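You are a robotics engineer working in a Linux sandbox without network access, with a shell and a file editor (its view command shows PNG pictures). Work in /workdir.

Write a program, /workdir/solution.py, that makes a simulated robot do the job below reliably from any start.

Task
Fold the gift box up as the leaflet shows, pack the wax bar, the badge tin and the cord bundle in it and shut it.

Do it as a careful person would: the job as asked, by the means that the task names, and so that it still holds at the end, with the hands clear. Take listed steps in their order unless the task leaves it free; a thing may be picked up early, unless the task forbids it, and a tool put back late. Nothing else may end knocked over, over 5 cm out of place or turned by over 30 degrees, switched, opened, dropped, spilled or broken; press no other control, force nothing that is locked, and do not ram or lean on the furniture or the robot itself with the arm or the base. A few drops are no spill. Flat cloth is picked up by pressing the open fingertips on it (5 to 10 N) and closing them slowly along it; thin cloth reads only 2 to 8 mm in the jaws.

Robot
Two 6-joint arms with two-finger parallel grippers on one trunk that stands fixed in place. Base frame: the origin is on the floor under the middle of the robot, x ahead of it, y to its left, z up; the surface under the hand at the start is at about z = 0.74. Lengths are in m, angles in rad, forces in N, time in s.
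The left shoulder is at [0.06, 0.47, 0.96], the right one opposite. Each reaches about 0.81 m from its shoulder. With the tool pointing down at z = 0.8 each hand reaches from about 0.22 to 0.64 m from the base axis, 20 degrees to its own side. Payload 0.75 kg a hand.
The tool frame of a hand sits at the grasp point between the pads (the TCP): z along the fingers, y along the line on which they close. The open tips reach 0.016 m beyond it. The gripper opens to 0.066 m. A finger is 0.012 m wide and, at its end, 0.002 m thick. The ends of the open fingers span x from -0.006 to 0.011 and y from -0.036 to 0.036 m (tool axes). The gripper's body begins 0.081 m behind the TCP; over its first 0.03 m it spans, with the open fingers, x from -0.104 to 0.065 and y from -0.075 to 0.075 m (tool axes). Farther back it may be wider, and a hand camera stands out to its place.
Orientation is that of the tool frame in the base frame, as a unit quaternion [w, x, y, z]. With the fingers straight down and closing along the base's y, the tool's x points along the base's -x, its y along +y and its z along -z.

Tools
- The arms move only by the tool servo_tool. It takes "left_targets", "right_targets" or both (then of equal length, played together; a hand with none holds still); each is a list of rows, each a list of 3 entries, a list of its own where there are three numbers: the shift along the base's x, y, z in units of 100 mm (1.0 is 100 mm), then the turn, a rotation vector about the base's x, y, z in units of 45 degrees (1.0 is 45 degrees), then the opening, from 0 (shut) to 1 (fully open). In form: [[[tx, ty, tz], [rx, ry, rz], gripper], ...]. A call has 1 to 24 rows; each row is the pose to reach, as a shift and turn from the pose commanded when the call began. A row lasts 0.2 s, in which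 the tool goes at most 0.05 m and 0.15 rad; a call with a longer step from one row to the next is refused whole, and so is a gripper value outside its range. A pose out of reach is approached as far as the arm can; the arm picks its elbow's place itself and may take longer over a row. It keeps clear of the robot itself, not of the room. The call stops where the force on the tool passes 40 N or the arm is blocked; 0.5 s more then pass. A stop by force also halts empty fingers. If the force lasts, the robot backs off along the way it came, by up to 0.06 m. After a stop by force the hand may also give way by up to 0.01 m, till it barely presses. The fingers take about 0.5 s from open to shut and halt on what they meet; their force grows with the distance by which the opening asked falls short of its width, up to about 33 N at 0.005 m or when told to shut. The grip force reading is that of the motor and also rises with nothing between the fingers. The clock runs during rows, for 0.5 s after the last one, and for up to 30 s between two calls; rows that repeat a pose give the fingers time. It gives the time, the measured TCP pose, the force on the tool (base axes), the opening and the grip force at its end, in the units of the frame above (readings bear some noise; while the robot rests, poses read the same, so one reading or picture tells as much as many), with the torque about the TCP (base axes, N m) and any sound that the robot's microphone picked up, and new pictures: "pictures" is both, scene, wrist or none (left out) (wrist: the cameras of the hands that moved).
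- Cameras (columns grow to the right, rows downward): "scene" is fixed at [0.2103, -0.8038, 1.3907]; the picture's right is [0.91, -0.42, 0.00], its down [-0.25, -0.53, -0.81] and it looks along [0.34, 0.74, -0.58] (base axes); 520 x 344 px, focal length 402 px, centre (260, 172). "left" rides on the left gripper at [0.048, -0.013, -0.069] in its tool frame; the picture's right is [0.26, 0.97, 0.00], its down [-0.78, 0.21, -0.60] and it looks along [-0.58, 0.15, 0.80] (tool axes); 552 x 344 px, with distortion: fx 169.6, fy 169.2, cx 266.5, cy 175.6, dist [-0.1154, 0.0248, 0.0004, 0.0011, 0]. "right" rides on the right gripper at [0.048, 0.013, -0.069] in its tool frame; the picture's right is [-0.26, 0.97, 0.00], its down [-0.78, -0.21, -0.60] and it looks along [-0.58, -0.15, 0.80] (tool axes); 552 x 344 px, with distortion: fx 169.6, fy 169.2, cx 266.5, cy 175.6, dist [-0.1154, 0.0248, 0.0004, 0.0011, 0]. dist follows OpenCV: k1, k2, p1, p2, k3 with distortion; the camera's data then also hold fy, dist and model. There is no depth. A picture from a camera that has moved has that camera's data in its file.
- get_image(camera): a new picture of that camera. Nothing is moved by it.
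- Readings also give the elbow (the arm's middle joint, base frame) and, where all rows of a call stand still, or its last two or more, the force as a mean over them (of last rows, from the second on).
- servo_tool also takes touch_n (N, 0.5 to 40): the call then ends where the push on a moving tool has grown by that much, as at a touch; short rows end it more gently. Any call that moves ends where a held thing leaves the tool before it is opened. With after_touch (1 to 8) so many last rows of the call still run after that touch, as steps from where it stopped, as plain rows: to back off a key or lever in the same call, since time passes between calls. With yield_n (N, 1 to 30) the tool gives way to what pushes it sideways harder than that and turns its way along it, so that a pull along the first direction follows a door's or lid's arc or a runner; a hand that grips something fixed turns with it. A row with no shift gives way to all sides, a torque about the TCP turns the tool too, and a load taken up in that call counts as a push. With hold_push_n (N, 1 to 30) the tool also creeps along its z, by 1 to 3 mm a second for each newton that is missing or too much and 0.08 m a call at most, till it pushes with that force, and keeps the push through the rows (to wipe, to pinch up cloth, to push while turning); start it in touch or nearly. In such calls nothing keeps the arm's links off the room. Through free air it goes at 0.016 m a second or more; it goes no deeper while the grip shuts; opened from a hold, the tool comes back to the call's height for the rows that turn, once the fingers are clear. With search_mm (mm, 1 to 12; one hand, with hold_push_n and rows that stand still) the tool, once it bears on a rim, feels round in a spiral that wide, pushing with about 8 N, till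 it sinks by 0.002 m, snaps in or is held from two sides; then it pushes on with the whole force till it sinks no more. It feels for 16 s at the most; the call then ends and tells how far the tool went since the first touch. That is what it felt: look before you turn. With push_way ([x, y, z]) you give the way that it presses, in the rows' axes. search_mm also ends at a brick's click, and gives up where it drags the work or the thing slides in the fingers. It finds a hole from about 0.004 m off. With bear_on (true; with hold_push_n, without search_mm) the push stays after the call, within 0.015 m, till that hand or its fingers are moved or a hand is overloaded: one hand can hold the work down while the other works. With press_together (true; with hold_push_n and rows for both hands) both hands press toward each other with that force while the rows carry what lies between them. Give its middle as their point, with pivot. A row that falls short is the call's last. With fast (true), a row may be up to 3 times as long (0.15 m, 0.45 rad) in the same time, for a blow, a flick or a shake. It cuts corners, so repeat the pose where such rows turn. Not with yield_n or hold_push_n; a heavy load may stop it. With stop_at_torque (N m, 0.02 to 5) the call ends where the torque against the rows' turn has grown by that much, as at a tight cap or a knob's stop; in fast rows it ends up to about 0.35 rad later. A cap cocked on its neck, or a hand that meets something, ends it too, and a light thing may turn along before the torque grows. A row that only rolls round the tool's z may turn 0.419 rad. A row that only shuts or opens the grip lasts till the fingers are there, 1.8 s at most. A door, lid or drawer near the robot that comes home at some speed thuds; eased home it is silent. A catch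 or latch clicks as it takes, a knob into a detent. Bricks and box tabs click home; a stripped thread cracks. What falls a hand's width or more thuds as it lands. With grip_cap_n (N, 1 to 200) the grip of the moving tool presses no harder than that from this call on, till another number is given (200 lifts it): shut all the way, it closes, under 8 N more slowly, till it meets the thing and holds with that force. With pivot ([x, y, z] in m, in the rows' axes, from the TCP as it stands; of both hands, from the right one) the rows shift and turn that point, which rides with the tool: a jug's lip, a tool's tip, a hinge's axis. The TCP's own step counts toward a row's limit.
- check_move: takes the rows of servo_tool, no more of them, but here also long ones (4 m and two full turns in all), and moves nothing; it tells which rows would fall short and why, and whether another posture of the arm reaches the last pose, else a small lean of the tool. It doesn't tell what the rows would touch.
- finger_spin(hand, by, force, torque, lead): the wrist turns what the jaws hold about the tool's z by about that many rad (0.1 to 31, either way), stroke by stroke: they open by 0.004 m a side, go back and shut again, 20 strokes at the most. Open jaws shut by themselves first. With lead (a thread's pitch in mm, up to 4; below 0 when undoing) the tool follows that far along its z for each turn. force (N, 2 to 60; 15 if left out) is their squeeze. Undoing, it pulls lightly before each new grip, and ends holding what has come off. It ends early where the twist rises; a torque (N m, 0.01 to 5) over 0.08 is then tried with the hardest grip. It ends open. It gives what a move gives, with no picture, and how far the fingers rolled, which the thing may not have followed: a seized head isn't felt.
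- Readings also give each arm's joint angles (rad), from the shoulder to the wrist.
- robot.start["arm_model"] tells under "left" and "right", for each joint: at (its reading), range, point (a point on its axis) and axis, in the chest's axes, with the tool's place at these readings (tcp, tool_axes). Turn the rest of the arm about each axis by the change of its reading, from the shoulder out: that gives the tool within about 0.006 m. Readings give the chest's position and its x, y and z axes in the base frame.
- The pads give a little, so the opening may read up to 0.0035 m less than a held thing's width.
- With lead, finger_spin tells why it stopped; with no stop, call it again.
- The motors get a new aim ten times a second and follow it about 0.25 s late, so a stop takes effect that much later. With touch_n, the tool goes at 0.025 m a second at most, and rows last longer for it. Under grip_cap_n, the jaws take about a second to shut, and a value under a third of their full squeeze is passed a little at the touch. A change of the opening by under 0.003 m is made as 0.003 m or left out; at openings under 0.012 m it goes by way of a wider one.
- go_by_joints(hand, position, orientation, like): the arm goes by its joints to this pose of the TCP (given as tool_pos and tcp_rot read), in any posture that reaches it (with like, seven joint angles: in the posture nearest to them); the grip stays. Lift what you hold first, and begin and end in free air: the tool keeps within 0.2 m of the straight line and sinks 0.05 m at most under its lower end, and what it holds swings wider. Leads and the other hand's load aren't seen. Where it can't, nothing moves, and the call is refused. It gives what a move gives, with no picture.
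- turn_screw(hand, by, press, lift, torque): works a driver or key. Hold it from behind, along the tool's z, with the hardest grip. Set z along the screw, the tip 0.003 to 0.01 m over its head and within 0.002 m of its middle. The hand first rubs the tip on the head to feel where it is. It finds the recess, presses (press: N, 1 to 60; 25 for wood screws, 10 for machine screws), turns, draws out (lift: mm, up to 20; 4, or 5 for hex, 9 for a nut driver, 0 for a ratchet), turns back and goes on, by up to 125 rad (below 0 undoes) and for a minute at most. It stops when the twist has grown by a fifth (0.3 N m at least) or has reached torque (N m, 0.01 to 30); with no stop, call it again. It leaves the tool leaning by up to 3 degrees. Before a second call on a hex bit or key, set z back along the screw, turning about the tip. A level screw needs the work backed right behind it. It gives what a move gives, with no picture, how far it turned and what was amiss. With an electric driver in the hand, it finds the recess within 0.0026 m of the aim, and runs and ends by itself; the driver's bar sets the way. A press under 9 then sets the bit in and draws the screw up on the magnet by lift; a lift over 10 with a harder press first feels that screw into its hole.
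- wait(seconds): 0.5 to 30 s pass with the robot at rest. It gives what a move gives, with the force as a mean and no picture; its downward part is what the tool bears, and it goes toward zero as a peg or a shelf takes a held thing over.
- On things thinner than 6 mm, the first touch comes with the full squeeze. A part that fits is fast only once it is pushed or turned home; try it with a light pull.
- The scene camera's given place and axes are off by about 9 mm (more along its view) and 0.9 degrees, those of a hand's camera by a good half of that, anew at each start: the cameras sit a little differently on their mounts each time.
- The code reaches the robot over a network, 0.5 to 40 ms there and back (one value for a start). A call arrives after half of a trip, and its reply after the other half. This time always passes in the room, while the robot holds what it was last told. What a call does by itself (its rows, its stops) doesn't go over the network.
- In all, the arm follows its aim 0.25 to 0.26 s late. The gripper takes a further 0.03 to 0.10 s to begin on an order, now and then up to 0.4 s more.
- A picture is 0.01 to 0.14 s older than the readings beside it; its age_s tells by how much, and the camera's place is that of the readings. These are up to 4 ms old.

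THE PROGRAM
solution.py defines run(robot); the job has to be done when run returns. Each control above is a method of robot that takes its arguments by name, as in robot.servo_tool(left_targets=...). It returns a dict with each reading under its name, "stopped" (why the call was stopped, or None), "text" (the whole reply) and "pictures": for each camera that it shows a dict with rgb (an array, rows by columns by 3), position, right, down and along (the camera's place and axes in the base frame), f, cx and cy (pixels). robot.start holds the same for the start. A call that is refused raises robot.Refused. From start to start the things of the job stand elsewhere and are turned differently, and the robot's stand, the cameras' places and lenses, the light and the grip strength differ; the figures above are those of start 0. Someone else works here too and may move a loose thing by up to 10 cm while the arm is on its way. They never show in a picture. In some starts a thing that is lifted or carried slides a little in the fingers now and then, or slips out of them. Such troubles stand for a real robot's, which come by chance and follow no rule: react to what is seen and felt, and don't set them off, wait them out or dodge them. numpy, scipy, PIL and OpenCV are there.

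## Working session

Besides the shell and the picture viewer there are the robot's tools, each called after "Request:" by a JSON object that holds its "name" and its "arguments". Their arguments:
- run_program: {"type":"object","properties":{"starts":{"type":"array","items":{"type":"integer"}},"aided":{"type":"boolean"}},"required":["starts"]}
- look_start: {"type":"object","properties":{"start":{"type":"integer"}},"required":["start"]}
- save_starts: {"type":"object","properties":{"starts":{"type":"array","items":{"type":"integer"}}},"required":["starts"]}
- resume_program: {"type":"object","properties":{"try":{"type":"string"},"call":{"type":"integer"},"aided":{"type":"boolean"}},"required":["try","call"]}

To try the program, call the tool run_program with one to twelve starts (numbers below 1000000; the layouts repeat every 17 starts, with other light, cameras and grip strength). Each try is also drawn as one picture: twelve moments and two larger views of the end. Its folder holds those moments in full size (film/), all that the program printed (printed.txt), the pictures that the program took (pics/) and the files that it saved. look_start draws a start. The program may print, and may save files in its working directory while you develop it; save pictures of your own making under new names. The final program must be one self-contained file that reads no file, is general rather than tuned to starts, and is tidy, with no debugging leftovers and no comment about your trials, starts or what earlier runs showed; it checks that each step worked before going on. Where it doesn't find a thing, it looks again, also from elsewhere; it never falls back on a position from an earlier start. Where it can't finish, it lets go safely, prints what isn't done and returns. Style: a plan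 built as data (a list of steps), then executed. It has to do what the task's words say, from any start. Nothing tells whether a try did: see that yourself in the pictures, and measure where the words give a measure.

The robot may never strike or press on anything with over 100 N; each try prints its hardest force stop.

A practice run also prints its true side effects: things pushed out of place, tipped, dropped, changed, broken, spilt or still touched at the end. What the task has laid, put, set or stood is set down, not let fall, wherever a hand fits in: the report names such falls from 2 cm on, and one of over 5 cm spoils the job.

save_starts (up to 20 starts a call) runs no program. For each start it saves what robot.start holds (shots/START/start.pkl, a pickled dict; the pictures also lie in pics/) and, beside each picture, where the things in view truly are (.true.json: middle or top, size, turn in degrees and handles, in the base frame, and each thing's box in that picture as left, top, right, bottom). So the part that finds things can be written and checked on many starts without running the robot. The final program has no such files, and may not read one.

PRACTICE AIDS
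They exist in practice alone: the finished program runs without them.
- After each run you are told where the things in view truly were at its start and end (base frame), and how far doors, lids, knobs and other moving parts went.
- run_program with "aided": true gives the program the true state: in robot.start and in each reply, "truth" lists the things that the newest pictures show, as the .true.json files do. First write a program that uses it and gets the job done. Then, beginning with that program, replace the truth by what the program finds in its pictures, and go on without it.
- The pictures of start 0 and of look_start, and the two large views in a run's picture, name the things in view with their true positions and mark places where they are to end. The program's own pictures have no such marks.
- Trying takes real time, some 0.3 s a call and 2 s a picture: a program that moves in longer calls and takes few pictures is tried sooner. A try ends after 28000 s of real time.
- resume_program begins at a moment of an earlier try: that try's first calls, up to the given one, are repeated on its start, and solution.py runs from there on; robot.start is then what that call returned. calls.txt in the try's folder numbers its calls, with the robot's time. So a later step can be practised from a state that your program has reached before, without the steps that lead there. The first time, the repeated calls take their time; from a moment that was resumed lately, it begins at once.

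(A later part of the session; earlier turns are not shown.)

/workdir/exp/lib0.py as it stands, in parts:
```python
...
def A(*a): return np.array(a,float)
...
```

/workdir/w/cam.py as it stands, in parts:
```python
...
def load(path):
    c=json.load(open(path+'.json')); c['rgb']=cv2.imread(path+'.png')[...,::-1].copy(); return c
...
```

View /workdir/w/a.png

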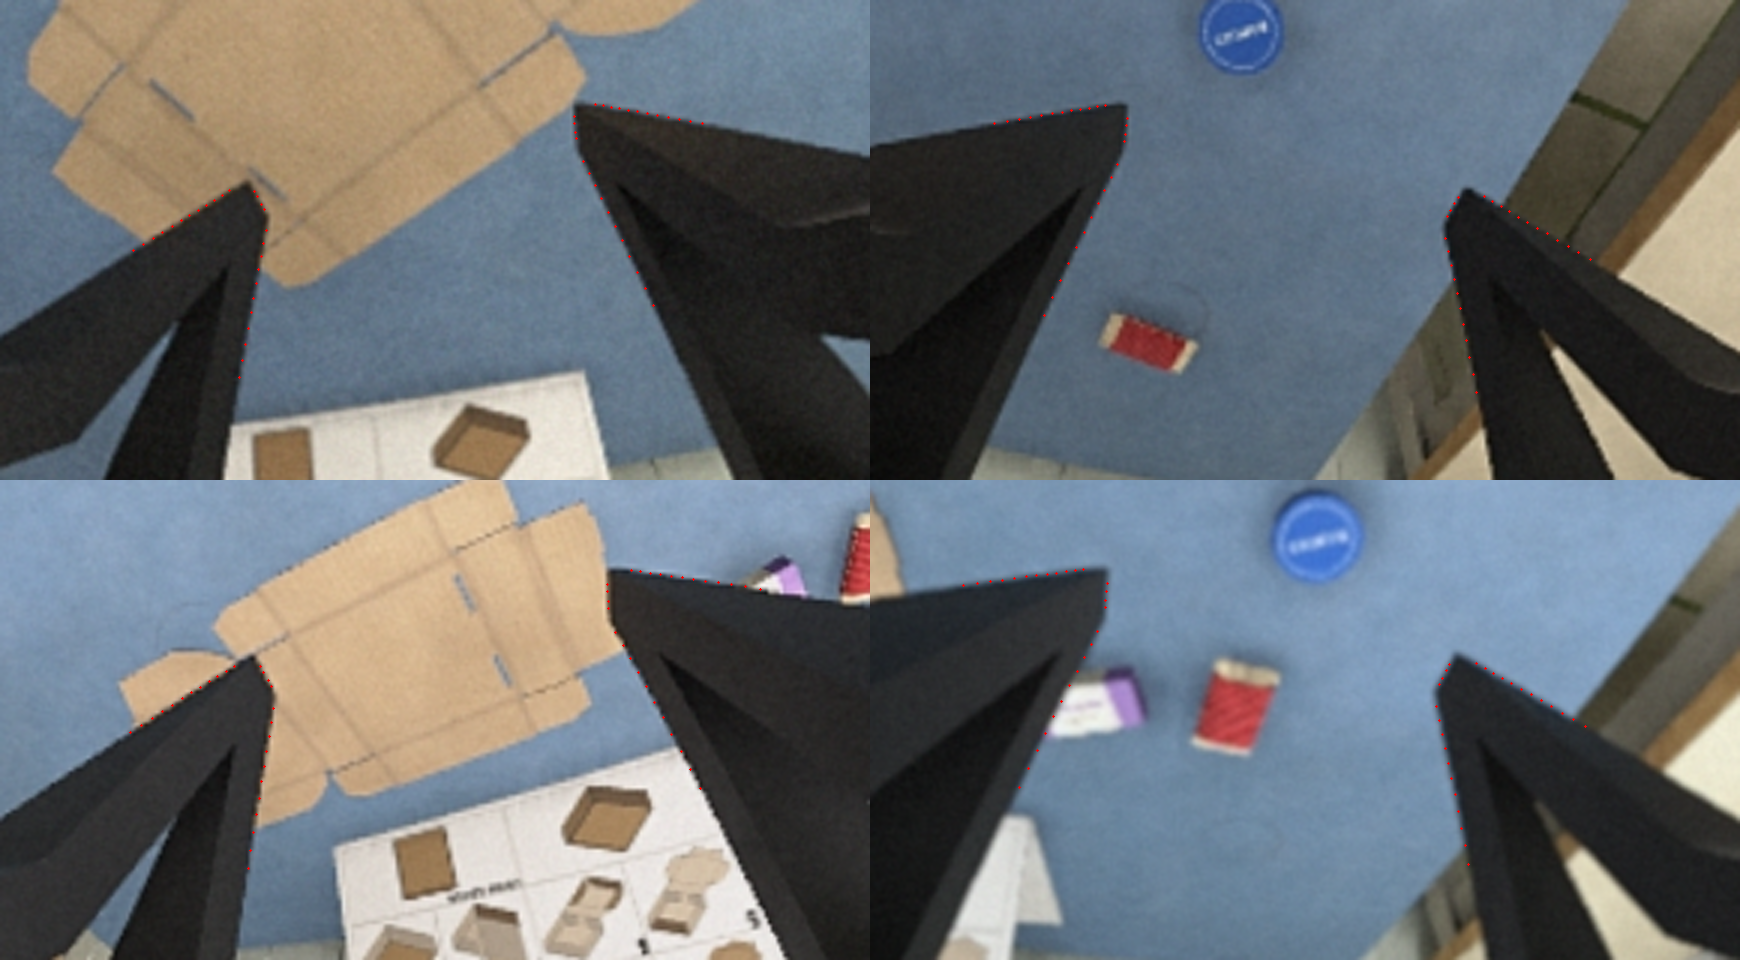

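```bash
mkdir -p /workdir/src; cd /workdir/src; cat > a_geom.py <<'EOF'
import cv2
import numpy as np
from scipy.ndimage import map_coordinates
from scipy.spatial.transform import Rotation

# ---------------------------------------------------------------- geometry
# Lengths are in mm and angles in degrees; poses are 4 x 4 matrices.

TABLE_Z = 740.0
X, Y, Z = np.eye(3)


def vec(*values):
    return np.array(values, float)


def unit(v):
    return v / np.maximum(np.linalg.norm(v, axis=-1, keepdims=True), 1e-9)


def rot(axis, angle=None):
    """Rotation by an angle about an axis, or by a rotation vector."""
    v = np.asarray(axis, float)
    if angle is not None:
        v = unit(v) * angle
    return cv2.Rodrigues(np.radians(v))[0]


def rotvec(R):
    return Rotation.from_matrix(R[:3, :3]).as_rotvec(degrees=True)


def pose(R=None, p=None):
    T = np.eye(4)
    if R is not None:
        T[:3, :3] = R
    if p is not None:
        T[:3, 3] = p
    return T


def inv(T):
    return pose(T[:3, :3].T, -T[:3, :3].T @ T[:3, 3])


def apply(T, points):
    return np.asarray(points, float) @ T[:3, :3].T + T[:3, 3]


def turn_about(point, axis, angle):
    R = rot(axis, angle)
    return pose(R, point - R @ point)


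def flat_pose(x, y, yaw, z=TABLE_Z):
    return pose(rot(Z, yaw), (x, y, z))


def yaw_of(T):
    return np.degrees(np.arctan2(T[1, 0], T[0, 0]))


def wrap(angle, period=360.0):
    return (angle + period / 2) % period - period / 2


def blend(A, B, t):
    return pose(rot(t * rotvec(B[:3, :3] @ A[:3, :3].T)) @ A[:3, :3], (1 - t) * A[:3, 3] + t * B[:3, 3])


def orthonormal(R):
    u, _, vt = np.linalg.svd(R)
    return u @ vt


EOF
cat > b_box.py <<'EOF'
# ---------------------------------------------------------------- the box
# Box frame: origin on the table under the middle of the floor, y toward the lid.

CARD = 3.0
HALF_W, HALF_D, WALL = 76.5, 81.5, 51.0
EAR_Y, TOP_Y, INNER_Y, LID_Y, FLAP_Y, WING_X = 78.2, 132.6, 139.3, 132.4, 285.0, 72.0


def band(x0, y0, x1, y1):
    return [(-x0, y0), (x0, y0), (x1, y1), (-x1, y1)]


def make_panels():
    """name: (parent, point on the crease, way from the crease into the panel, outline)."""
    panels = {
        'floor': (None, None, None, band(HALF_W, -HALF_D, HALF_W, HALF_D)),
        'front': ('floor', (0, -HALF_D), (0, -1), band(HALF_W, -HALF_D, HALF_W, -TOP_Y)),
        'rim': ('front', (0, -TOP_Y), (0, -1), band(73.5, -TOP_Y, 73.5, -INNER_Y)),
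        'inner': ('rim', (0, -INNER_Y), (0, -1), band(73.0, -INNER_Y, 70.5, -187.5)),
        'back': ('floor', (0, HALF_D), (0, 1), band(HALF_W, HALF_D, HALF_W, LID_Y)),
        'lid': ('back', (0, LID_Y), (0, 1), band(WING_X, LID_Y, WING_X, FLAP_Y)),
        'flap': ('lid', (0, FLAP_Y), (0, 1), band(67.0, FLAP_Y, 55.5, 328.0)),
    }
    wing = [(WING_X, 138), (82, 141), (92, 148), (104, 163), (115, 186), (115, 262), (WING_X, 279)]
    for s, tag in ((1, '+'), (-1, '-')):
        def mirror(outline, sy=1):
            return [(s * x, sy * y) for x, y in outline]
        side = [(HALF_W, -EAR_Y), (127.5, -EAR_Y), (127.5, EAR_Y), (HALF_W, EAR_Y)]
        panels['side' + tag] = ('floor', (s * HALF_W, 0), (s, 0), mirror(side))
        for sy, name, end in ((-1, 'front ear', 138.0), (1, 'back ear', 136.0)):
            ear = [(79.5, EAR_Y), (125.5, EAR_Y), (125.5, end - 20), (116.5, end), (79.5, end)]
            panels[name + tag] = ('side' + tag, (s * 102.5, sy * EAR_Y), (0, sy), mirror(ear, sy))
        panels['wing' + tag] = ('lid', (s * WING_X, 209), (s, 0), mirror(wing))
        tab = [(25, -187.5), (58, -187.5), (56, -190.5), (27, -190.5)]
        panels['tab' + tag] = ('inner', (s * 41.5, -187.5), (0, -1), mirror(tab))
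    return panels


class Panel:
    """A convex piece of the flat blank and the crease that it hangs on."""

    def __init__(self, parent, point, way, outline):
        self.parent = parent
        corners = np.array(outline, float)
        ahead = np.roll(corners, -1, 0)
        if np.sum(corners[:, 0] * ahead[:, 1] - corners[:, 1] * ahead[:, 0]) < 0:
            corners = corners[::-1]
        self.corners = corners
        self.edges = np.roll(corners, -1, 0) - corners
        self.normals = unit(self.edges[:, ::-1] * (1, -1))
        self.offsets = np.sum(self.normals * corners, 1)
        if parent:
            self.point = vec(*point, CARD / 2)
            self.way = vec(*way, 0)
            self.axis = np.cross(self.way, Z)

    def outside(self, xy):
        """How far flat points lie outside the outline (negative inside)."""
        return np.max(xy @ self.normals.T - self.offsets, -1)


PANELS = {name: Panel(*data) for name, data in make_panels().items()}


def panel_poses(angles):
    """For each panel, the move from its place in the flat blank to its folded place."""
    poses = {}
    for name, panel in PANELS.items():
        if panel.parent is None:
            poses[name] = np.eye(4)
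        elif angles.get(name):
            poses[name] = poses[panel.parent] @ turn_about(panel.point, panel.axis, angles[name])
        else:
            poses[name] = poses[panel.parent]
    return poses


def cut_edge_points(step=5.0):
    """Points along the cut edges of the flat blank: panel index, place, outward normal."""
    index, points, normals = [], [], []
    for i, (name, panel) in enumerate(PANELS.items()):
        joined = [p for n, p in PANELS.items() if p.parent == name or n == panel.parent]
        for corner, edge, normal in zip(panel.corners, panel.edges, panel.normals):
            count = int(np.linalg.norm(edge) / step)
            for t in (np.arange(count) + 0.5) / max(count, 1):
                point = corner + t * edge
                if all(other.outside(point + 0.5 * normal) > 0 for other in joined):
                    index.append(i)
                    points.append((*point, CARD / 2))
                    normals.append((*normal, 0))
    return np.array(index), np.array(points), np.array(normals)


EDGE_PANEL, EDGE_POINT, EDGE_NORMAL = cut_edge_points()


def first_hit(poses, eye, points):
    """Share of the way from the eye to each point at which the ray first meets card."""
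    nearest = np.full(len(points), np.inf)
    for name, panel in PANELS.items():
        back = inv(poses[name])
        start = apply(back, eye)
        ray = apply(back, points) - start
        t = (CARD / 2 - start[2]) / np.where(abs(ray[:, 2]) < 1e-6, 1e-6, ray[:, 2])
        hit = (t > 0) & (panel.outside(start[:2] + t[:, None] * ray[:, :2]) < 0)
        nearest = np.where(hit, np.minimum(nearest, t), nearest)
    return nearest


EOF
cat > c_cam.py <<'EOF'
# ---------------------------------------------------------------- pictures

class Picture:
    """A camera picture with its lens, and the colour planes that the fits use."""

    def __init__(self, data):
        self.rgb = np.asarray(data['rgb'])
        self.size = vec(*self.rgb.shape[1::-1])
        self.focal = vec(data['f'], data.get('fy', data['f']))
        self.centre = vec(data['cx'], data['cy'])
        self.dist = vec(*data.get('dist', (0, 0, 0, 0, 0)))
        axes = orthonormal(np.array([data['right'], data['down'], data['along']], float).T)
        self.read_pose = pose(axes, 1000 * vec(*data['position']))
        self.smooth = cv2.GaussianBlur(self.rgb.astype(np.float32), (0, 0), 0.7)
        self.value = self.smooth.max(2)

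    def project(self, points):
        """Pixels of points given in the camera's frame."""
        xy = points[..., :2] / np.maximum(points[..., 2:], 1.0)
        x, y = xy[..., 0], xy[..., 1]
        k1, k2, p1, p2, k3 = self.dist
        r2 = x * x + y * y
        gain = 1 + r2 * (k1 + r2 * (k2 + r2 * k3))
        bent = np.stack([x * gain + 2 * p1 * x * y + p2 * (r2 + 2 * x * x),
                         y * gain + p1 * (r2 + 2 * y * y) + 2 * p2 * x * y], -1)
        return self.centre + self.focal * bent

    def rays(self, pixels):
        """Rays through pixels, in the camera's frame."""
        K = np.array([[self.focal[0], 0, self.centre[0]], [0, self.focal[1], self.centre[1]], [0, 0, 1]])
        flat = np.asarray(pixels, float).reshape(-1, 1, 2)
        stop = (cv2.TERM_CRITERIA_COUNT, 30, 0)
        xy = cv2.undistortPointsIter(flat, K, self.dist, None, None, stop)[:, 0]
        return np.c_[xy, np.ones(len(xy))]

    def holds(self, pixels, margin=2.0):
        return np.all((pixels > margin) & (pixels < self.size - 1 - margin), -1)


def sample(plane, pixels):
    return map_coordinates(plane, [pixels[..., 1], pixels[..., 0]], order=1, mode='nearest')


def gauss_newton(residual, start, prior, spread, rounds=3, soft=0.6):
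    """Robust least squares with a normal prior; gives the solution and its covariance."""
    x = np.array(start, float)
    for _ in range(rounds):
        r = residual(x)
        J = np.stack([(residual(x + 0.01 * e) - r) / 0.01 for e in np.eye(len(x))], 1)
        weight = 1 / (1 + (r / soft) ** 2)
        H = (J.T * weight) @ J + np.diag(1 / spread ** 2)
        x -= np.linalg.solve(H, (J.T * weight) @ r + (x - prior) / spread ** 2)
    return x, np.linalg.inv(H)


# ---------------------------------------------------------------- hand and eye

TIP = vec(2.5, 0, 16.0)


def nominal_mount(side):
    s = 1 if side == 'right' else -1
    axes = np.array([[-0.256 * s, 0.9666, 0], [-0.775, -0.2055 * s, -0.598], [-0.578, -0.1535 * s, 0.802]])
    return pose(orthonormal(axes.T), (48.0, 12.6 * s, -69.5))


def finger_outline(width):
    """Points on the fingertips' outline as the hand camera sees it, and their tangents (tool frame)."""
    near, far = vec(7.3, 0, 16), vec(-2.3, 0, 16)
    strut, pad = vec(0.209, 0.413, -1), vec(-0.346, 0.091, -1)
    lines = [(near + 2.2 * Y, strut, np.arange(3, 26, 2.0), 1),
             (near, far - near, vec(0.25, 0.4, 0.6, 0.75), -1),
             (far, pad, np.arange(3, 36, 3.0), -1)]
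    points = np.vstack([start + np.outer(ts, way) for start, way, ts, _ in lines]) + width / 2 * Y
    tangents = np.vstack([np.tile(sign * way, (len(ts), 1)) for _, way, ts, sign in lines])
    return np.vstack([points, points * (1, -1, 1)]), unit(np.vstack([tangents, tangents * (-1, 1, -1)]))


def fit_mount(side, shots):
    """The camera's pose in the tool frame, from (picture, opening) pairs that show the fingertips."""
    nominal = nominal_mount(side)

    def mount(x):
        return pose(rot(x[:3]) @ nominal[:3, :3], nominal[:3, 3] + x[3:])

    def look(x, picture, width):
        points, tangents = finger_outline(width)
        back = inv(mount(x))
        uv = picture.project(apply(back, points))
        way = unit(picture.project(apply(back, points + 0.1 * tangents)) - uv)
        return uv, way[:, ::-1] * (1, -1)

    x = np.zeros(6)
    for reach in (24, 16, 10, 6, 4, 2):
        offsets = np.arange(-reach, reach + 0.01, 0.25)
        found = []
        for picture, width in shots:
            uv, normal = look(x, picture, width)
            n = normal[:, None]
            grid = uv[:, None] + n * offsets[:, None]
            inside, outside = sample(picture.value, grid - n), sample(picture.value, grid + n)
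            score = (outside - inside) * (sample(picture.value, grid - 2.5 * n) < 90)
            found.append((uv + normal * offsets[score.argmax(1), None], normal, score.max(1) > 15))

        def residual(x):
            return np.concatenate([np.sum((look(x, *shot)[0] - uv) * normal, 1)[good] / 0.3
                                   for shot, (uv, normal, good) in zip(shots, found)])

        x, _ = gauss_newton(residual, x, np.zeros(6), vec(0.5, 0.5, 0.5, 4, 4, 5), soft=max(reach / 1.5, 1.5))
    fitted = np.sum(abs(residual(x)) < 3) / sum(len(good) for _, _, good in found)
    return mount(x), fitted


EOF
cat > d_track.py <<'EOF'
# ---------------------------------------------------------------- tracking the box

def table_plane(picture):
    """A colour plane that is high on the blue table and near zero on card and on dark things."""
    rgb = picture.smooth
    return rgb[..., 2] - 0.62 * rgb[..., 0]


def fit_box(picture, camera, angles, free=(), spread=(3.0, 10.0), reaches=(24, 14, 8, 5, 3, 2), pivot=None):
    """Fit the camera's pose in the box frame, and the angles of the free creases, to the card's outline."""
    plane = table_plane(picture)
    pivot = camera[:3, 3] if pivot is None else pivot

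    def state(x):
        R = rot(x[:3])
        return pose(R, pivot - R @ pivot + x[3:6]) @ camera, {**angles, **dict(zip(free, x[6:]))}

    prior = np.r_[np.zeros(6), [angles.get(n, 0.0) for n in free]]
    sigma = np.r_[[spread[0]] * 3, [spread[1]] * 3, [15.0] * len(free)]
    x = prior.copy()
    for reach in reaches:
        cam, now = state(x)
        poses = panel_poses(now)
        stack = np.array(list(poses.values()))[EDGE_PANEL]
        R = stack[:, :3, :3]
        middle = np.einsum('nij,nj->ni', R, EDGE_POINT) + stack[:, :3, 3]
        tangent = np.einsum('nij,nj->ni', R, np.cross(Z, EDGE_NORMAL))
        eye, back = cam[:3, 3], inv(cam)
        sight = middle - eye
        across = unit(np.cross(tangent, sight))
        across *= np.sign(np.sum(across * np.einsum('nij,nj->ni', R, EDGE_NORMAL), 1))[:, None]
        face = np.sign(np.sum(across * R[:, :, 2], 1))
        local = EDGE_POINT + np.outer(face, Z) * CARD / 2
        points = middle + R[:, :, 2] * face[:, None] * CARD / 2
        in_cam = apply(back, points)
        uv = picture.project(in_cam)
        way = unit(picture.project(apply(back, points + 0.1 * tangent)) - uv)
        normal = way[:, ::-1] * (1, -1)
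        normal *= np.sign(np.sum(normal * (picture.project(apply(back, points + across)) - uv), 1))[:, None]
        pixel = np.linalg.norm(sight, axis=1, keepdims=True) / picture.focal[0]
        good = (in_cam[:, 2] > 15) & picture.holds(uv, 4)
        for gap in (1.5, 4.0, 0.6 * reach + 2):
            good &= np.isinf(first_hit(poses, eye, points + across * pixel * gap))
        offsets = np.arange(-reach, reach + 0.01, 0.25)
        n = normal[:, None]
        grid = uv[:, None] + n * offsets[:, None]
        score = sample(plane, grid + n) - sample(plane, grid - n)
        red, blue = sample(picture.smooth[..., 0], grid - 3 * n), sample(picture.smooth[..., 2], grid - 3 * n)
        score *= (red > 1.15 * blue) & (red > 55)
        seen = good & (sample(picture.value, uv - 3 * normal) > 55)
        good &= score.max(1) > 12
        target = (uv + normal * offsets[score.argmax(1), None])[good]
        index, local, normal = EDGE_PANEL[good], local[good], normal[good]
        if good.sum() < 10:
            return None

        def pixels(x):
            cam, now = state(x)
            stack = (inv(cam) @ np.array(list(panel_poses(now).values())))[index]
            return picture.project(np.einsum('nij,nj->ni', stack[:, :3, :3], local) + stack[:, :3, 3])

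        def residual(x):
            return np.sum((pixels(x) - target) * normal, 1)

        x, cov = gauss_newton(residual, x, prior, sigma, soft=max(reach / 4, 0.6))
    r = residual(x)
    cam, now = state(x)
    return dict(camera=cam, angles=now, cov=cov, count=int(np.sum(abs(r) < 1)), seen=int(seen.sum()), r=r,
                uv=pixels(x), target=target, index=index, local=local)


EOF
cd ..; cat > w/dev.py <<'EOF'
import glob,pickle,sys,os
for f in sorted(glob.glob('/workdir/src/[a-e]_*.py')): exec(open(f).read())
np.set_printoptions(precision=1,suppress=True,linewidth=200)
SH={'back wall':'back','right back ear':'back ear+','left back ear':'back ear-','lid':'lid','right side':'side+','left side':'side-','right lid wing':'wing+','left lid wing':'wing-','front wall':'front','right front ear':'front ear+','left front ear':'front ear-','wall top':'rim','inner wall':'inner','lid flap':'flap'}
def rundir(n): return sorted(glob.glob('/workdir/runs/*'))[-1] if n=='L' else glob.glob(f'/workdir/runs/{int(n):03d}_*')[0]
def loadlog(n):
    d=rundir(n); log=pickle.load(open(d+'/log.pkl','rb'))
    for e in log:
        for c,p in e['pictures'].items(): p['rgb']=cv2.imread(d+'/'+p['file'])[...,::-1].copy()
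    return log
def toolpose(e,h):
    q=e[h+'_tcp_rot']; return pose(Rotation.from_quat([*q[1:],q[0]]).as_matrix(),1000*np.array(e[h+'_tool_pos']))
def truebox(e):
    T={t['name']:t for t in e['truth']}; b=T['gift box']; yaw=b['yaw']
    a=T.get('gift box inner wall'); c=T.get('gift box lid') or T.get('gift box back wall')
    if a and c:
        d=np.array(c['pivot'])-a['pivot']; y2=np.degrees(np.arctan2(d[1],d[0]))-90
        if abs(wrap(y2-yaw))<.8 and np.linalg.norm(d[:2])>.15: yaw=y2
    return flat_pose(b['centre'][0]*1e3,b['centre'][1]*1e3,yaw),{SH[n[9:]]:t['now'] for n,t in T.items() if n[9:] in SH}
def drawbox(pic,cam,angles,sc=1.5,f=None):
    im=cv2.resize(pic.rgb[...,::-1],None,fx=sc,fy=sc,interpolation=cv2.INTER_CUBIC); P=panel_poses(angles)
    for n,p in PANELS.items():
        pts=np.vstack([c+np.outer(np.linspace(0,1,30),e) for c,e in zip(p.corners,p.edges)]); pts=apply(P[n],np.c_[pts,np.full(len(pts),CARD/2)])
        vis=first_hit(P,cam[:3,3],pts)>.97; q=apply(inv(cam),pts); uv=pic.project(q)
        for u in uv[vis&(q[:,2]>10)&pic.holds(uv,0)]: im[int((u[1]+.5)*sc),int((u[0]+.5)*sc)]=(255,255,0)
    if f:
        for u,r in zip(f['target'],f['r']): cv2.circle(im,tuple(((u+.5)*sc).astype(int)),1,(0,255,0) if abs(r)<1 else (0,0,255),-1)
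    return im
def grid(ims,cols,name='/workdir/w/a.png'):
    H=max(i.shape[0] for i in ims);W=max(i.shape[1] for i in ims)
    ims=[np.pad(i,((0,H-i.shape[0]),(0,W-i.shape[1]),(0,0))) for i in ims]
    while len(ims)%cols: ims.append(ims[0]*0)
    cv2.imwrite(name,np.vstack([np.hstack(ims[i:i+cols]) for i in range(0,len(ims),cols)]))
EOF
cat > w/t1.py <<'EOF'
exec(open('/workdir/w/dev.py').read())
import time
log=loadlog(3); h='right'
P=lambda i:(Picture(log[i]['pictures'][h]),log[i][h+'_gripper_width']*1e3)
for sh in([0],[1],[2],[7],[8],[0,1,2,7],[0,2,8,11]):
    M,q=fit_mount(h,[P(i) for i in sh]); print(sh,M[:3,3],rotvec(M@inv(nominal_mount(h))),round(q,2))
M,q=fit_mount(h,[P(i) for i in [0,1,2,7]])
ims=[]
for i,e in enumerate(log):
    if h not in e['pictures']: continue
    pic=Picture(e['pictures'][h]); B,ang=truebox(e); T=inv(B)@toolpose(e,h)
    t=time.time(); f=fit_box(pic,T@M,ang,pivot=apply(T,TIP)); t=time.time()-t
    Tt=f['camera']@inv(M); w=e[h+'_gripper_width']*500
    print(i,f['count'],f['seen'],np.median(abs(f['r'])).round(2),'dtip',apply(Tt,TIP)-apply(T,TIP),'drot',rotvec(Tt@inv(T)),'tips',apply(Tt,TIP+w*Y),apply(Tt,TIP-w*Y),'sd',np.sqrt(np.diag(f['cov'])),round(t,2))
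    ims.append(drawbox(pic,f['camera'],ang,1.3,f))
grid([ims[i] for i in(0,1,4,7)],2)
EOF
python3 w/t1.py
```

```text
[0] [ 51.3  13.3 -72.8] [ 0.1 -0.  -0. ] 1.0
[1] [ 51.4  13.3 -72.9] [ 0.1 -0.1 -0. ] 1.0
[2] [ 51.3  13.5 -73. ] [ 0.1 -0.   0. ] 1.0
[7] [ 51.3  13.5 -72.9] [ 0.1 -0.   0. ] 1.0
[8] [ 54.1  13.  -78.4] [-0.4  0.3 -0.9] 0.5
[0, 1, 2, 7] [ 51.3  13.5 -72.8] [ 0.2 -0.1  0. ] 1.0
[0, 2, 8, 11] [ 50.8  14.7 -72.2] [0.6 0.2 0.5] 0.73
0 204 209 0.23 dtip [-2.9  4.   0.6] drot [ 1.7 -1.6  1. ] tips [ 11.6 114.1 219.9] [-15.9  54.2 218.4] sd [0.1 0.4 0.1 1.7 0.8 0.4] 0.05
1 118 122 0.21 dtip [0.6 4.2 1.4] drot [ 1.7 -1.6  0.4] tips [125.9   8.5  61.2] [60.   6.8 60. ] sd [0.2 0.3 0.1 0.5 1.8 1. ] 0.05
2 104 114 0.23 dtip [1.2 3.  0.6] drot [ 1.5 -1.3  0.3] tips [131.4   7.5  21.2] [65.5  6.2 19.5] sd [0.2 0.2 0.1 0.2 0.5 0.6] 0.05
3 107 115 0.25 dtip [0.1 3.9 0.7] drot [ 1.6 -1.4  0.2] tips [128.7   7.3   4.8] [62.8  6.1  3.9] sd [0.1 0.1 0.1 0.1 0.4 0.4] 0.06
7 107 110 0.24 dtip [-0.1  3.9  0.8] drot [ 1.4 -1.4  0.3] tips [130.5   7.5   5. ] [64.6  6.4  3.5] sd [0.1 0.1 0.1 0.1 0.4 0.4] 0.05
8 52 73 0.21 dtip [0.4 3.  0.7] drot [ 1.6 -1.5  0.1] tips [94.5  6.2  3.5] [94.5  6.2  3.5] sd [0.2 0.2 0.3 0.3 0.4 0.6] 0.05
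11 40 61 0.16 dtip [-0.2  1.7  3. ] drot [ 1.5 -1.4 -0.1] tips [95.   6.3  3.7] [95.   6.3  3.7] sd [0.2 0.2 0.3 0.4 0.4 0.6] 0.05
14 23 38 0.21 dtip [-1.2  0.8 -3.6] drot [ 0.8 -0.4 -0.2] tips [97.9  1.6 -0.6] [97.9  1.6 -0.6] sd [1.7 2.4 1.6 5.3 9.6 5.3] 0.05
16 86 86 0.21 dtip [-3.4  4.8  3.4] drot [ 1.1 -1.5  0.5] tips [113.1   7.1  99.7] [60.7  6.7 59.9] sd [1.2 0.4 0.6 2.3 2.6 4. ] 0.05
```

View /workdir/w/a.png

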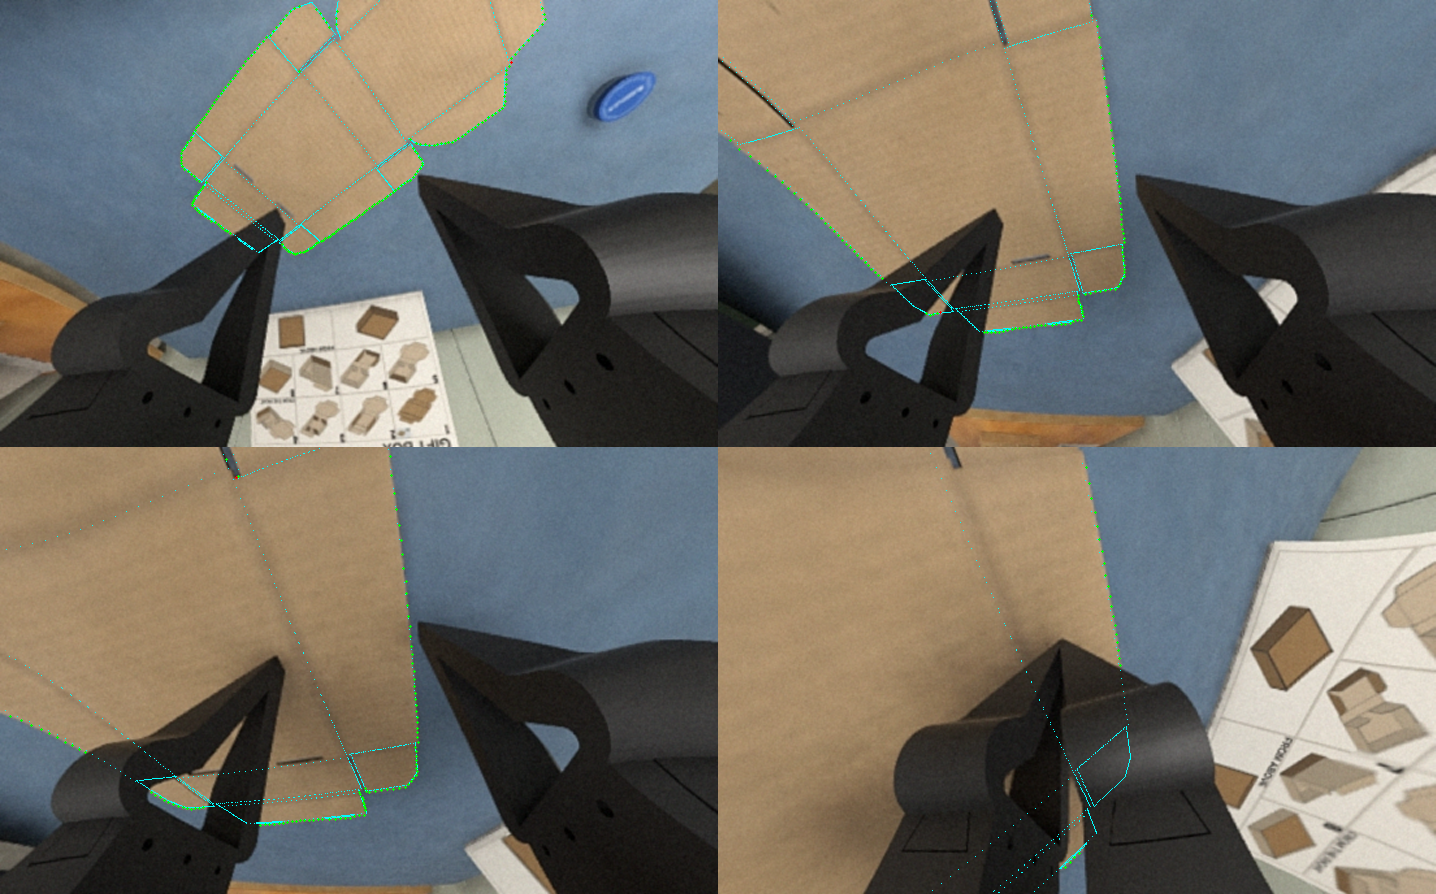

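```bash
cd /workdir/src; cat > e_kin.py <<'EOF'
# ---------------------------------------------------------------- arm kinematics

UPPER_ARM, ELBOW_OFFSET, FOREARM, HAND = 305.8, 11.23, 300.0, 199.7
JOINT_RANGE = np.degrees([[-3.05, 3.05], [-1.815, 1.2217], [0.035, 3.1], [-3.05, 3.05], [-1.83, 2.199], [-3.05, 3.05]])


def shoulder_of(side):
    return vec(60, 470 if side == 'left' else -470, 960)


def joints_for(side, tool, near=None):
    """Joint angles for a tool pose (the wrist posture nearest to `near`), or None out of reach."""
    wrist = tool[:3, 3] - HAND * tool[:3, 2] - shoulder_of(side)
    distance = np.linalg.norm(wrist)
    if distance >= UPPER_ARM + FOREARM:
        return None
    bend = np.degrees(np.arccos((distance ** 2 - UPPER_ARM ** 2 - FOREARM ** 2) / (2 * UPPER_ARM * FOREARM)))
    inner = np.degrees(np.arcsin(FOREARM * np.sin(np.radians(bend)) / distance))
    q1 = np.degrees(np.arctan2(wrist[1], wrist[0]))
    q2 = np.degrees(np.arccos(wrist[2] / distance)) - inner - ELBOW_OFFSET
    q3 = bend + ELBOW_OFFSET
    R = (rot(Z, q1) @ rot(Y, q2 + q3)).T @ tool[:3, :3]
    q4, q5, q6 = np.degrees([np.arctan2(R[1, 2], R[0, 2]), np.arccos(np.clip(R[2, 2], -1, 1)),
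                             np.arctan2(R[2, 1], -R[2, 0])])
    s = -1 if side == 'left' else 1
    options = [vec(s * q1, q2, q3, s * q4, q5, s * q6), vec(s * q1, q2, q3, s * q4 + 180, -q5, s * q6 + 180)]
    if near is None:
        return options[0]
    options = [near + wrap(q - near) for q in options]
    return min(options, key=lambda q: np.abs(q - near).sum())


def joint_margin(q):
    return -90.0 if q is None else np.min(np.minimum(q - JOINT_RANGE[:, 0], JOINT_RANGE[:, 1] - q))


EOF
cd ..; cat > exp/lib1.py <<'EOF'
import pickle
np.set_printoptions(precision=1,suppress=True,linewidth=200)
DOWN=np.diag([-1.,1,-1])
SH={'back wall':'back','right back ear':'back ear+','left back ear':'back ear-','lid':'lid','right side':'side+','left side':'side-','right lid wing':'wing+','left lid wing':'wing-','front wall':'front','right front ear':'front ear+','left front ear':'front ear-','wall top':'rim','inner wall':'inner','lid flap':'flap'}
def hand(tip,y,lean=(0,0,0),off=0):
    """tool pose: tip point (box frame), direction of tool y (deg about z from box x), then a lean rotvec; off: y offset of the point"""
    R=rot(lean)@rot(Z,y-90)@DOWN
    return pose(R,np.array(tip,float)-R@(TIP+off*Y))
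class Bot:
    def __init__(s,robot,state=None):
        s.r=robot; s.last=robot.start; s.log=[]; s.n=0; s.ang={}; s.pics={}
        s.cmd={h:s.read(h) for h in('left','right')}
        s.g={h:s.last[h+'_gripper_width']*1e3 for h in('left','right')}
        s.err={h:(np.eye(3),np.zeros(3)) for h in('left','right')}
        s.note(robot.start,'start')
        if state: s.__dict__.update(pickle.loads(state))
        else: s.M={h:fit_mount(h,[(Picture(robot.start['pictures'][h]),s.g[h])])[0] for h in('left','right')}
        s.B0=s.B=s.Bt
    def upd(s):
        T={t['name']:t for t in s.last.get('truth',[])}; s.T=T
        s.ang.update({SH[n[9:]]:t['now'] for n,t in T.items() if n[9:] in SH})
        if 'gift box' not in T: return
        b=T['gift box']; yaw=b['yaw']; s.tilt=b['tilt']; s.bz=b['centre'][2]*1e3-741.5
        s.Bt=flat_pose(b['centre'][0]*1e3,b['centre'][1]*1e3,yaw)
    def read(s,h):
        q=s.last[h+'_tcp_rot']; return pose(Rotation.from_quat([*q[1:],q[0]]).as_matrix(),1000*np.array(s.last[h+'_tool_pos']))
    def true(s,h):
        T=s.read(h); dR,dp=s.err[h]; R=dR@T[:3,:3]; return pose(R,apply(T,TIP)+dp-R@TIP)
    def toread(s,h,T):
        dR,dp=s.err[h]; R=dR.T@T[:3,:3]; return pose(R,apply(T,TIP)-dp-R@TIP)
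    def here(s,h): return inv(s.B)@s.true(h)
    def aim(s,h):
        T=s.cmd[h]; dR,dp=s.err[h]; R=dR@T[:3,:3]; return inv(s.B)@pose(R,apply(T,TIP)+dp-R@TIP)
    def note(s,r,tag):
        s.last=r; s.upd()
        d={k:v for k,v in r.items() if k!='pictures'}; d['tag']=tag; d['cmd']=dict(s.cmd); d['pictures']={}
        d['state']={k:pickle.loads(pickle.dumps(getattr(s,k))) for k in('cmd','g','err','M','ang') if hasattr(s,k)}
        for c,p in r.get('pictures',{}).items():
            f=f'my_{s.n:03d}_{c}.png'; cv2.imwrite(f,p['rgb'][...,::-1]); d['pictures'][c]={**{k:v for k,v in p.items() if k!='rgb'},'file':f}; s.pics[c]=p
        s.log.append(d); pickle.dump(s.log,open('log.pkl','wb')); s.n+=1
    def fit(s,h):
        s.B=s.Bt; T=s.here(h); pic=Picture(s.pics[h])
        f=fit_box(pic,T@s.M[h],s.ang,pivot=apply(T,TIP),spread=(1.5,5))
        if f is None or f['count']<25: print('   fit failed',f and f['count']); return
        Tt=s.B@f['camera']@inv(s.M[h]); T=s.read(h)
        s.err[h]=(Tt[:3,:3]@T[:3,:3].T,apply(Tt,TIP)-apply(T,TIP)); s.q=f"fit{f['count']}/{f['seen']} e{rotvec(s.err[h][0])}{s.err[h][1]}"
    def show(s,h,tag=''):
        r=s.last; T=inv(s.Bt)@s.true(h); w=r[h+'_gripper_width']*500
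        ang=' '.join(f"{n}={a:.0f}" for n,a in s.ang.items() if abs(a)>0.6)
        D=inv(s.B0)@s.Bt
        extra=[l[:130] for l in r['text'].split('\n') if not l.startswith(('t:','left_','right_','chest','truth','left joints','right joints','stopped'))]
        Bi=s.Bt[:3,:3].T
        print(f"#{s.n-1} {tag} {h[0]} +{apply(T,TIP+w*Y)} -{apply(T,TIP-w*Y)} lag{Bi@(s.read(h)-s.cmd[h])[:3,3]} F{(Bi@vec(*r[h+'_ft_force'])).round()} w{2*w:.1f}/{r[h+'_grip_force']:.0f}N | {D[:2,3].round()} {yaw_of(D):.0f}y {s.tilt}t z{s.bz:.0f} {ang}",(r['stopped'] or '')[:60],*extra,getattr(s,'q',''))
        s.q=''
    def path(s,h,way,v=40,w=7,pic=None,tag='',hold=0,quiet=False,**k):
        """way: list of (tool pose in the box frame or None, opening mm or None)"""
        pts=[]; Ta,ga=s.cmd[h],s.g[h]
        for T,g in way:
            T=Ta if T is None else s.toread(h,s.B@T); g=ga if g is None else g
            n=int(max(np.linalg.norm((T-Ta)[:3,3])/v,np.linalg.norm(rotvec(T@inv(Ta)))/w))+1
            for i in range(1,n+1): pts.append((blend(Ta,T,i/n),ga+(g-ga)*i/n))
            Ta,ga=T,g
        pts+=[pts[-1]]*hold
        while pts:
            ch,pts=pts[:24],pts[24:]; C=s.cmd[h]
            rows=[[list((T-C)[:3,3]/100),list(rotvec(T[:3,:3]@C[:3,:3].T)/45),float(np.clip(g/65.9,0,1))] for T,g in ch]
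            r=s.r.servo_tool(**{h+'_targets':rows},pictures=(pic if not pts and pic else 'none'),**k)
            s.cmd[h]=ch[-1][0]; s.g[h]=ch[-1][1]; s.last=r
            bad=r['stopped'] or 'out of reach' in r['text']
            if bad or 'hold_push_n' in k: s.cmd[h]=s.read(h)
            s.note(r,tag)
            if bad: break
        if h in r['pictures']: s.fit(h); s.log[-1]['state']['err']=dict(s.err)
        if not quiet: s.show(h,tag)
        return r
    def go(s,h,T,g=None,**k): return s.path(h,[(T,g)],**k)
    def fix(s,h,T,n=2,tol=0.8,**k):
        """close the gap between the measured and the wanted pose"""
        for i in range(n):
            H=s.here(h); dp=apply(T,TIP)-apply(H,TIP); dR=T[:3,:3]@H[:3,:3].T
            if np.linalg.norm(dp)<tol and np.linalg.norm(rotvec(dR))<.5: break
            C=s.aim(h); R=dR@C[:3,:3]; s.go(h,pose(R,apply(C,TIP)+dp-R@TIP),tag='fix',**k)
    def rel(s,h,d=(0,0,0),g=None,**k): return s.go(h,pose(p=d)@s.aim(h),g,**k)
EOF
cat > build.sh <<'EOF'
#!/bin/bash
cd /workdir; cat src/[a-e]_*.py exp/lib1.py exp/$1.py > solution.py
EOF
chmod +x build.sh; cat > exp/e2.py <<'EOF'
def run(robot):
    s=Bot(robot); h='right'
    s.fit(h)
    # near side (-x): tool y along box +x, so the '-' finger is the outer one
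    H=lambda z,x=-99: hand((x,0,z),0,(0,-2.6,0))
    s.go(h,H(50),pic='wrist',tag='high')
    s.go(h,H(10),pic='wrist',tag='hover')
    s.fix(h,H(8),3)
    s.rel(h,(0,0,-14),v=3,tag='press',pic='wrist')
    s.go(h,None,54,tag='close',grip_cap_n=8,pic='wrist',hold=2)
    C=s.aim(h); w=s.last['right_gripper_width']*1e3; piv=apply(s.here(h),TIP+w/2*Y)
    for a in (5,10,15,25,35,45):
        T=turn_about(piv,Y,a)@s.here(h) if 0 else pose(p=(0,0,-5))@turn_about(piv,Y,a)@pose(p=(0,0,5))@C
        s.go(h,T,tag=f'rot{a}',w=2.5,pic='both' if a in(15,45) else None)
    s.go(h,None,66,tag='open')
    s.rel(h,(-10,0,0),tag='out')
    s.rel(h,(-10,0,80),tag='up',pic='both')
EOF
./build.sh e2
```

```text
(no output)
```

Request:
{"name": "run_program", "arguments": {"starts": [0], "aided": true}}

```text
start 0: the program ran to its end; ended at 24 s after 16 calls; force stops 0; side effects: none; picture: runs/004_start0/film.png
truly, at the start (base frame, m): gift box middle [0.423, -0.214, 0.741], turned 26.0 degrees; wax bar middle [0.605, 0.078, 0.749], turned -110.0 degrees; gift box inside top [0.422, -0.213, 0.743], turned 26.0 degrees; badge tin middle [0.432, 0.215, 0.749], turned -55.0 degrees; cord bundle middle [0.718, 0.209, 0.749], turned 79.0 degrees; gift box back wall middle [0.376, -0.118, 0.741], turned to -0.0 degrees (shut 90.0, open 0.0); gift box right back ear middle [0.468, -0.074, 0.741], turned to 0.0 degrees (shut 90.0, open 0.0); gift box left back ear middle [0.284, -0.162, 0.741], turned to 0.0 degrees (shut 90.0, open 0.0); gift box lid middle [0.332, -0.026, 0.741], turned to 0.0 degrees (shut 90.0, open 0.0); gift box right side middle [0.515, -0.17, 0.741], turned to -0.0 degrees (shut 90.0, open 0.0); gift box left side middle [0.33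, -0.258, 0.741], turned to -0.0 degrees (shut 90.0, open 0.0); gift box right lid wing middle [0.414, 0.017, 0.741], turned to 0.0 degrees (shut 90.0, open 0.0); gift box left lid wing middle [0.248, -0.062, 0.741], turned to 0.0 degrees (shut 90.0, open 0.0); gift box front wall middle [0.469, -0.311, 0.741], turned to -0.0 degrees (shut 90.0, open 0.0); gift box right front ear middle [0.561, -0.267, 0.741], turned to -0.0 degrees (shut 90.0, open 0.0); gift box left front ear middle [0.377, -0.355, 0.741], turned to -0.0 degrees (shut 90.0, open 0.0)
truly, at the end (base frame, m): gift box middle [0.414, -0.22, 0.742], turned 25.0 degrees; wax bar middle [0.605, 0.078, 0.749], turned -110.0 degrees; gift box inside top [0.413, -0.219, 0.743], turned 25.0 degrees; badge tin middle [0.432, 0.215, 0.749], turned -55.0 degrees; cord bundle middle [0.718, 0.209, 0.749], turned 79.0 degrees; gift box left side middle [0.321, -0.263, 0.742], turned to 0.0 degrees (shut 90.0, open 0.0); gift box left front ear middle [0.366, -0.361, 0.742], turned to 0.0 degrees (shut 90.0, open 0.0); gift box left back ear middle [0.276, -0.166, 0.742], turned to 0.0 degrees (shut 90.0, open 0.0); gift box front wall middle [0.459, -0.318, 0.742], turned to 0.0 degrees (shut 90.0, open 0.0); gift box back wall middle [0.368, -0.123, 0.741], turned to -0.0 degrees (shut 90.0, open 0.0); gift box wall top middle [0.471, -0.344, 0.742], turned to -0.0 degrees (shut 90.0, open 0.0); gift box inner wall middle [0.483, -0.37, 0.742], turned to -0.0 degrees (shut 90.0, open 0.0); gift box right side middle [0.506, -0.177, 0.741], turned to -0.0 degrees (shut 90.0, open 0.0); gift box left lid wing middle [0.241, -0.066, 0.742], turned to 0.0 degrees (shut 90.0, open 0.0); gift box right front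 ear middle [0.551, -0.275, 0.742], turned to 0.0 degrees (shut 90.0, open 0.0); gift box right back ear middle [0.461, -0.081, 0.742], turned to 0.0 degrees (shut 90.0, open 0.0)
truly, parts that move: gift box back wall turns from 90 (shut) to 0 (open) degrees: -0 at the start, -0 to -0 on the way, -0 at the end; gift box right back ear turns from 90 (shut) to 0 (open) degrees: 0 at the start, 0 to 0 on the way, 0 at the end; gift box left back ear turns from 90 (shut) to 0 (open) degrees: 0 at the start, 0 to 0 on the way, 0 at the end; gift box lid turns from 90 (shut) to 0 (open) degrees: 0 at the start, 0 to 0 on the way, 0 at the end; gift box right side turns from 90 (shut) to 0 (open) degrees: -0 at the start, -0 to -0 on the way, -0 at the end; gift box left side turns from 90 (shut) to 0 (open) degrees: -0 at the start, -0 to -0 on the way, 0 at the end; gift box right lid wing turns from 90 (shut) to 0 (open) degrees: 0 at the start, 0 to 0 on the way, 0 at the end; gift box left lid wing turns from 90 (shut) to 0 (open) degrees: 0 at the start, 0 to 0 on the way, 0 at the end
#1 high r +[-63.2   1.2  59.4] -[-129.1    0.8   55.9] lag[-0.1  2.3  8.1] F[1. 1. 2.] w65.9/0N | [0. 0.] -0y 0t z-0   fit98/101 e[ 1.8 -0.6  0.5][-0.7  3.   0.3]
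#2 hover r +[-66.    1.6  23. ] -[-131.9    1.8   19.8] lag[-0.6  1.4  9.8] F[1. 1. 2.] w65.9/0N | [0. 0.] -0y 0t z-0   fit83/99 e[ 2.  -0.2  0.2][-0.6  3.9  1.9]
#3 fix r +[-65.7   0.6   8.8] -[-131.5    0.7    5.6] lag[-0.3  2.1  9. ] F[2. 1. 1.] w65.9/0N | [0. 0.] -0y 0t z-0   
#4 fix r +[-65.6   0.    8.3] -[-131.4    0.1    5.4] lag[0.2 2.  7.9] F[-1.  2.  1.] w65.9/0N | [0. 0.] -0y 0t z-0   
#5 fix r +[-66.1  -1.3   8.1] -[-132.    -1.4    5.3] lag[0.2 0.7 6.6] F[ 0. -0. -0.] w65.9/0N | [0. 0.] -0y 0t z-0   
#6 press r +[-65.7   0.4   6. ] -[-131.5    0.3    3. ] lag[ 0.3  0.5 17.1] F[-6. -3. 30.] w65.9/0N | [0. 0.] -0y 0t z-0   fit74/96 e[ 1.9 -0.3  0. ][-1.   5.7  3.2]
#7 close r +[-71.1  -0.2   5.4] -[-130.8   -0.4    3.2] lag[-2.4  0.5 16.8] F[-11.  -3.  36.] w59.8/6N | [-1. -0.] -1y 0t z-0   fit69/88 e[ 2.1 -0.2 -0.9][-2.2  6.   3.3]
#8 rot5 r +[-71.1  -0.1   5.9] -[-123.9   -0.     7.4] lag[ 1.7  0.7 16.7] F[-11.  -3.  23.] w52.9/0N | [-1. -0.] -1y 0t z-0   
#9 rot10 r +[-71.2  -0.4   6.7] -[-123.8   -0.2   12.6] lag[ 2.5  0.4 17.2] F[-9. -1. 24.] w52.9/0N | [-1. -0.] -1y 0t z-0   
#10 rot15 r +[-70.2   0.2   5.6] -[-122.6    0.5   15.8] lag[ 3.3  0.1 17.3] F[-6. -1. 20.] w53.3/0N | [-1. -0.] -1y 0t z-0   fit68/69 e[ 2.1 -0.2 -1. ][-1.9  7.1  1.7]
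#11 rot25 r +[-70.3   0.2   6.9] -[-120.1    0.3   25.8] lag[ 5.7  0.9 16.3] F[-1. -0. 17.] w53.3/0N | [-1. -0.] -1y 0t z-0   
#12 rot35 r +[-70.1   0.    8.1] -[-116.4    0.1   35.2] lag[ 7.2  0.7 16.4] F[ 3. -0. 16.] w53.6/0N | [-1. -0.] -1y 0t z-0   
#13 rot45 r +[-69.8  -1.1   4.9] -[-110.    -0.8   39.9] lag[ 6.   0.6 16.6] F[ 2. -0. 15.] w53.3/0N | [-4. -0.] -1y 0t z-0   fit74/72 e[ 2.3 -0.  -1.4][-1.5  6.8 -2.9]
#14 open r +[-69.8  -1.4   4.6] -[-116.9   -1.1   47.5] lag[ 2.9  0.2 20. ] F[ 0. -0. 23.] w63.7/0N | [-4. -0.] -1y 0t z-0   
#15 out r +[-70.   -1.4   4.5] -[-119.2   -0.9   46.7] lag[11.2  0.2 19.9] F[10.  0. 19.] w64.8/0N | [-4. -0.] -1y 0t z-0   
#16 up r +[-85.4  -2.7  62.9] -[-132.9   -3.4  108.6] lag[ 0.  -1.9 -1.1] F[ 6.  1. -2.] w65.9/0N | [-11.  -1.] -1y 0t z0   fit57/55 e[ 2.2  0.6 -0.8][-0.1  6.2 -2.2]
```

```bash
cd /workdir; cat > w/t2.py <<'EOF'
exec(open('/workdir/w/dev.py').read())
log=loadlog(sys.argv[1]); h=sys.argv[2]; M=log[-1]['state']['M'][h]
ims=[]
for i in map(int,sys.argv[3:]):
    e=log[i]; pic=Picture(e['pictures'][h]); B,ang=truebox(e); ang={**e['state']['ang'],**ang}; T=inv(B)@toolpose(e,h)
    f=fit_box(pic,T@M,ang,pivot=apply(T,TIP))
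    if f is None: ims.append(drawbox(pic,T@M,ang,1.6)); continue
    Tt=f['camera']@inv(M); w=e[h+'_gripper_width']*500
    print(i,f['count'],f['seen'],np.median(abs(f['r'])).round(2),'dtip',apply(Tt,TIP)-apply(T,TIP),'drot',rotvec(Tt@inv(T)),'tips',apply(Tt,TIP+w*Y),apply(Tt,TIP-w*Y))
    ims.append(drawbox(pic,f['camera'],ang,1.6,f))
grid(ims,2)
EOF
python3 w/t2.py L right 6 7
```

```text
6 74 96 0.23 dtip [1.5 6.1 3. ] drot [ 1.5 -1.1 -0.2] tips [-65.7   0.4   5.8] [-131.6    0.3    2.9]
7 70 88 0.23 dtip [0.4 5.5 2.5] drot [ 1.5 -0.9 -0.4] tips [-71.3  -0.2   4.6] [-131.1   -0.6    2.5]
```

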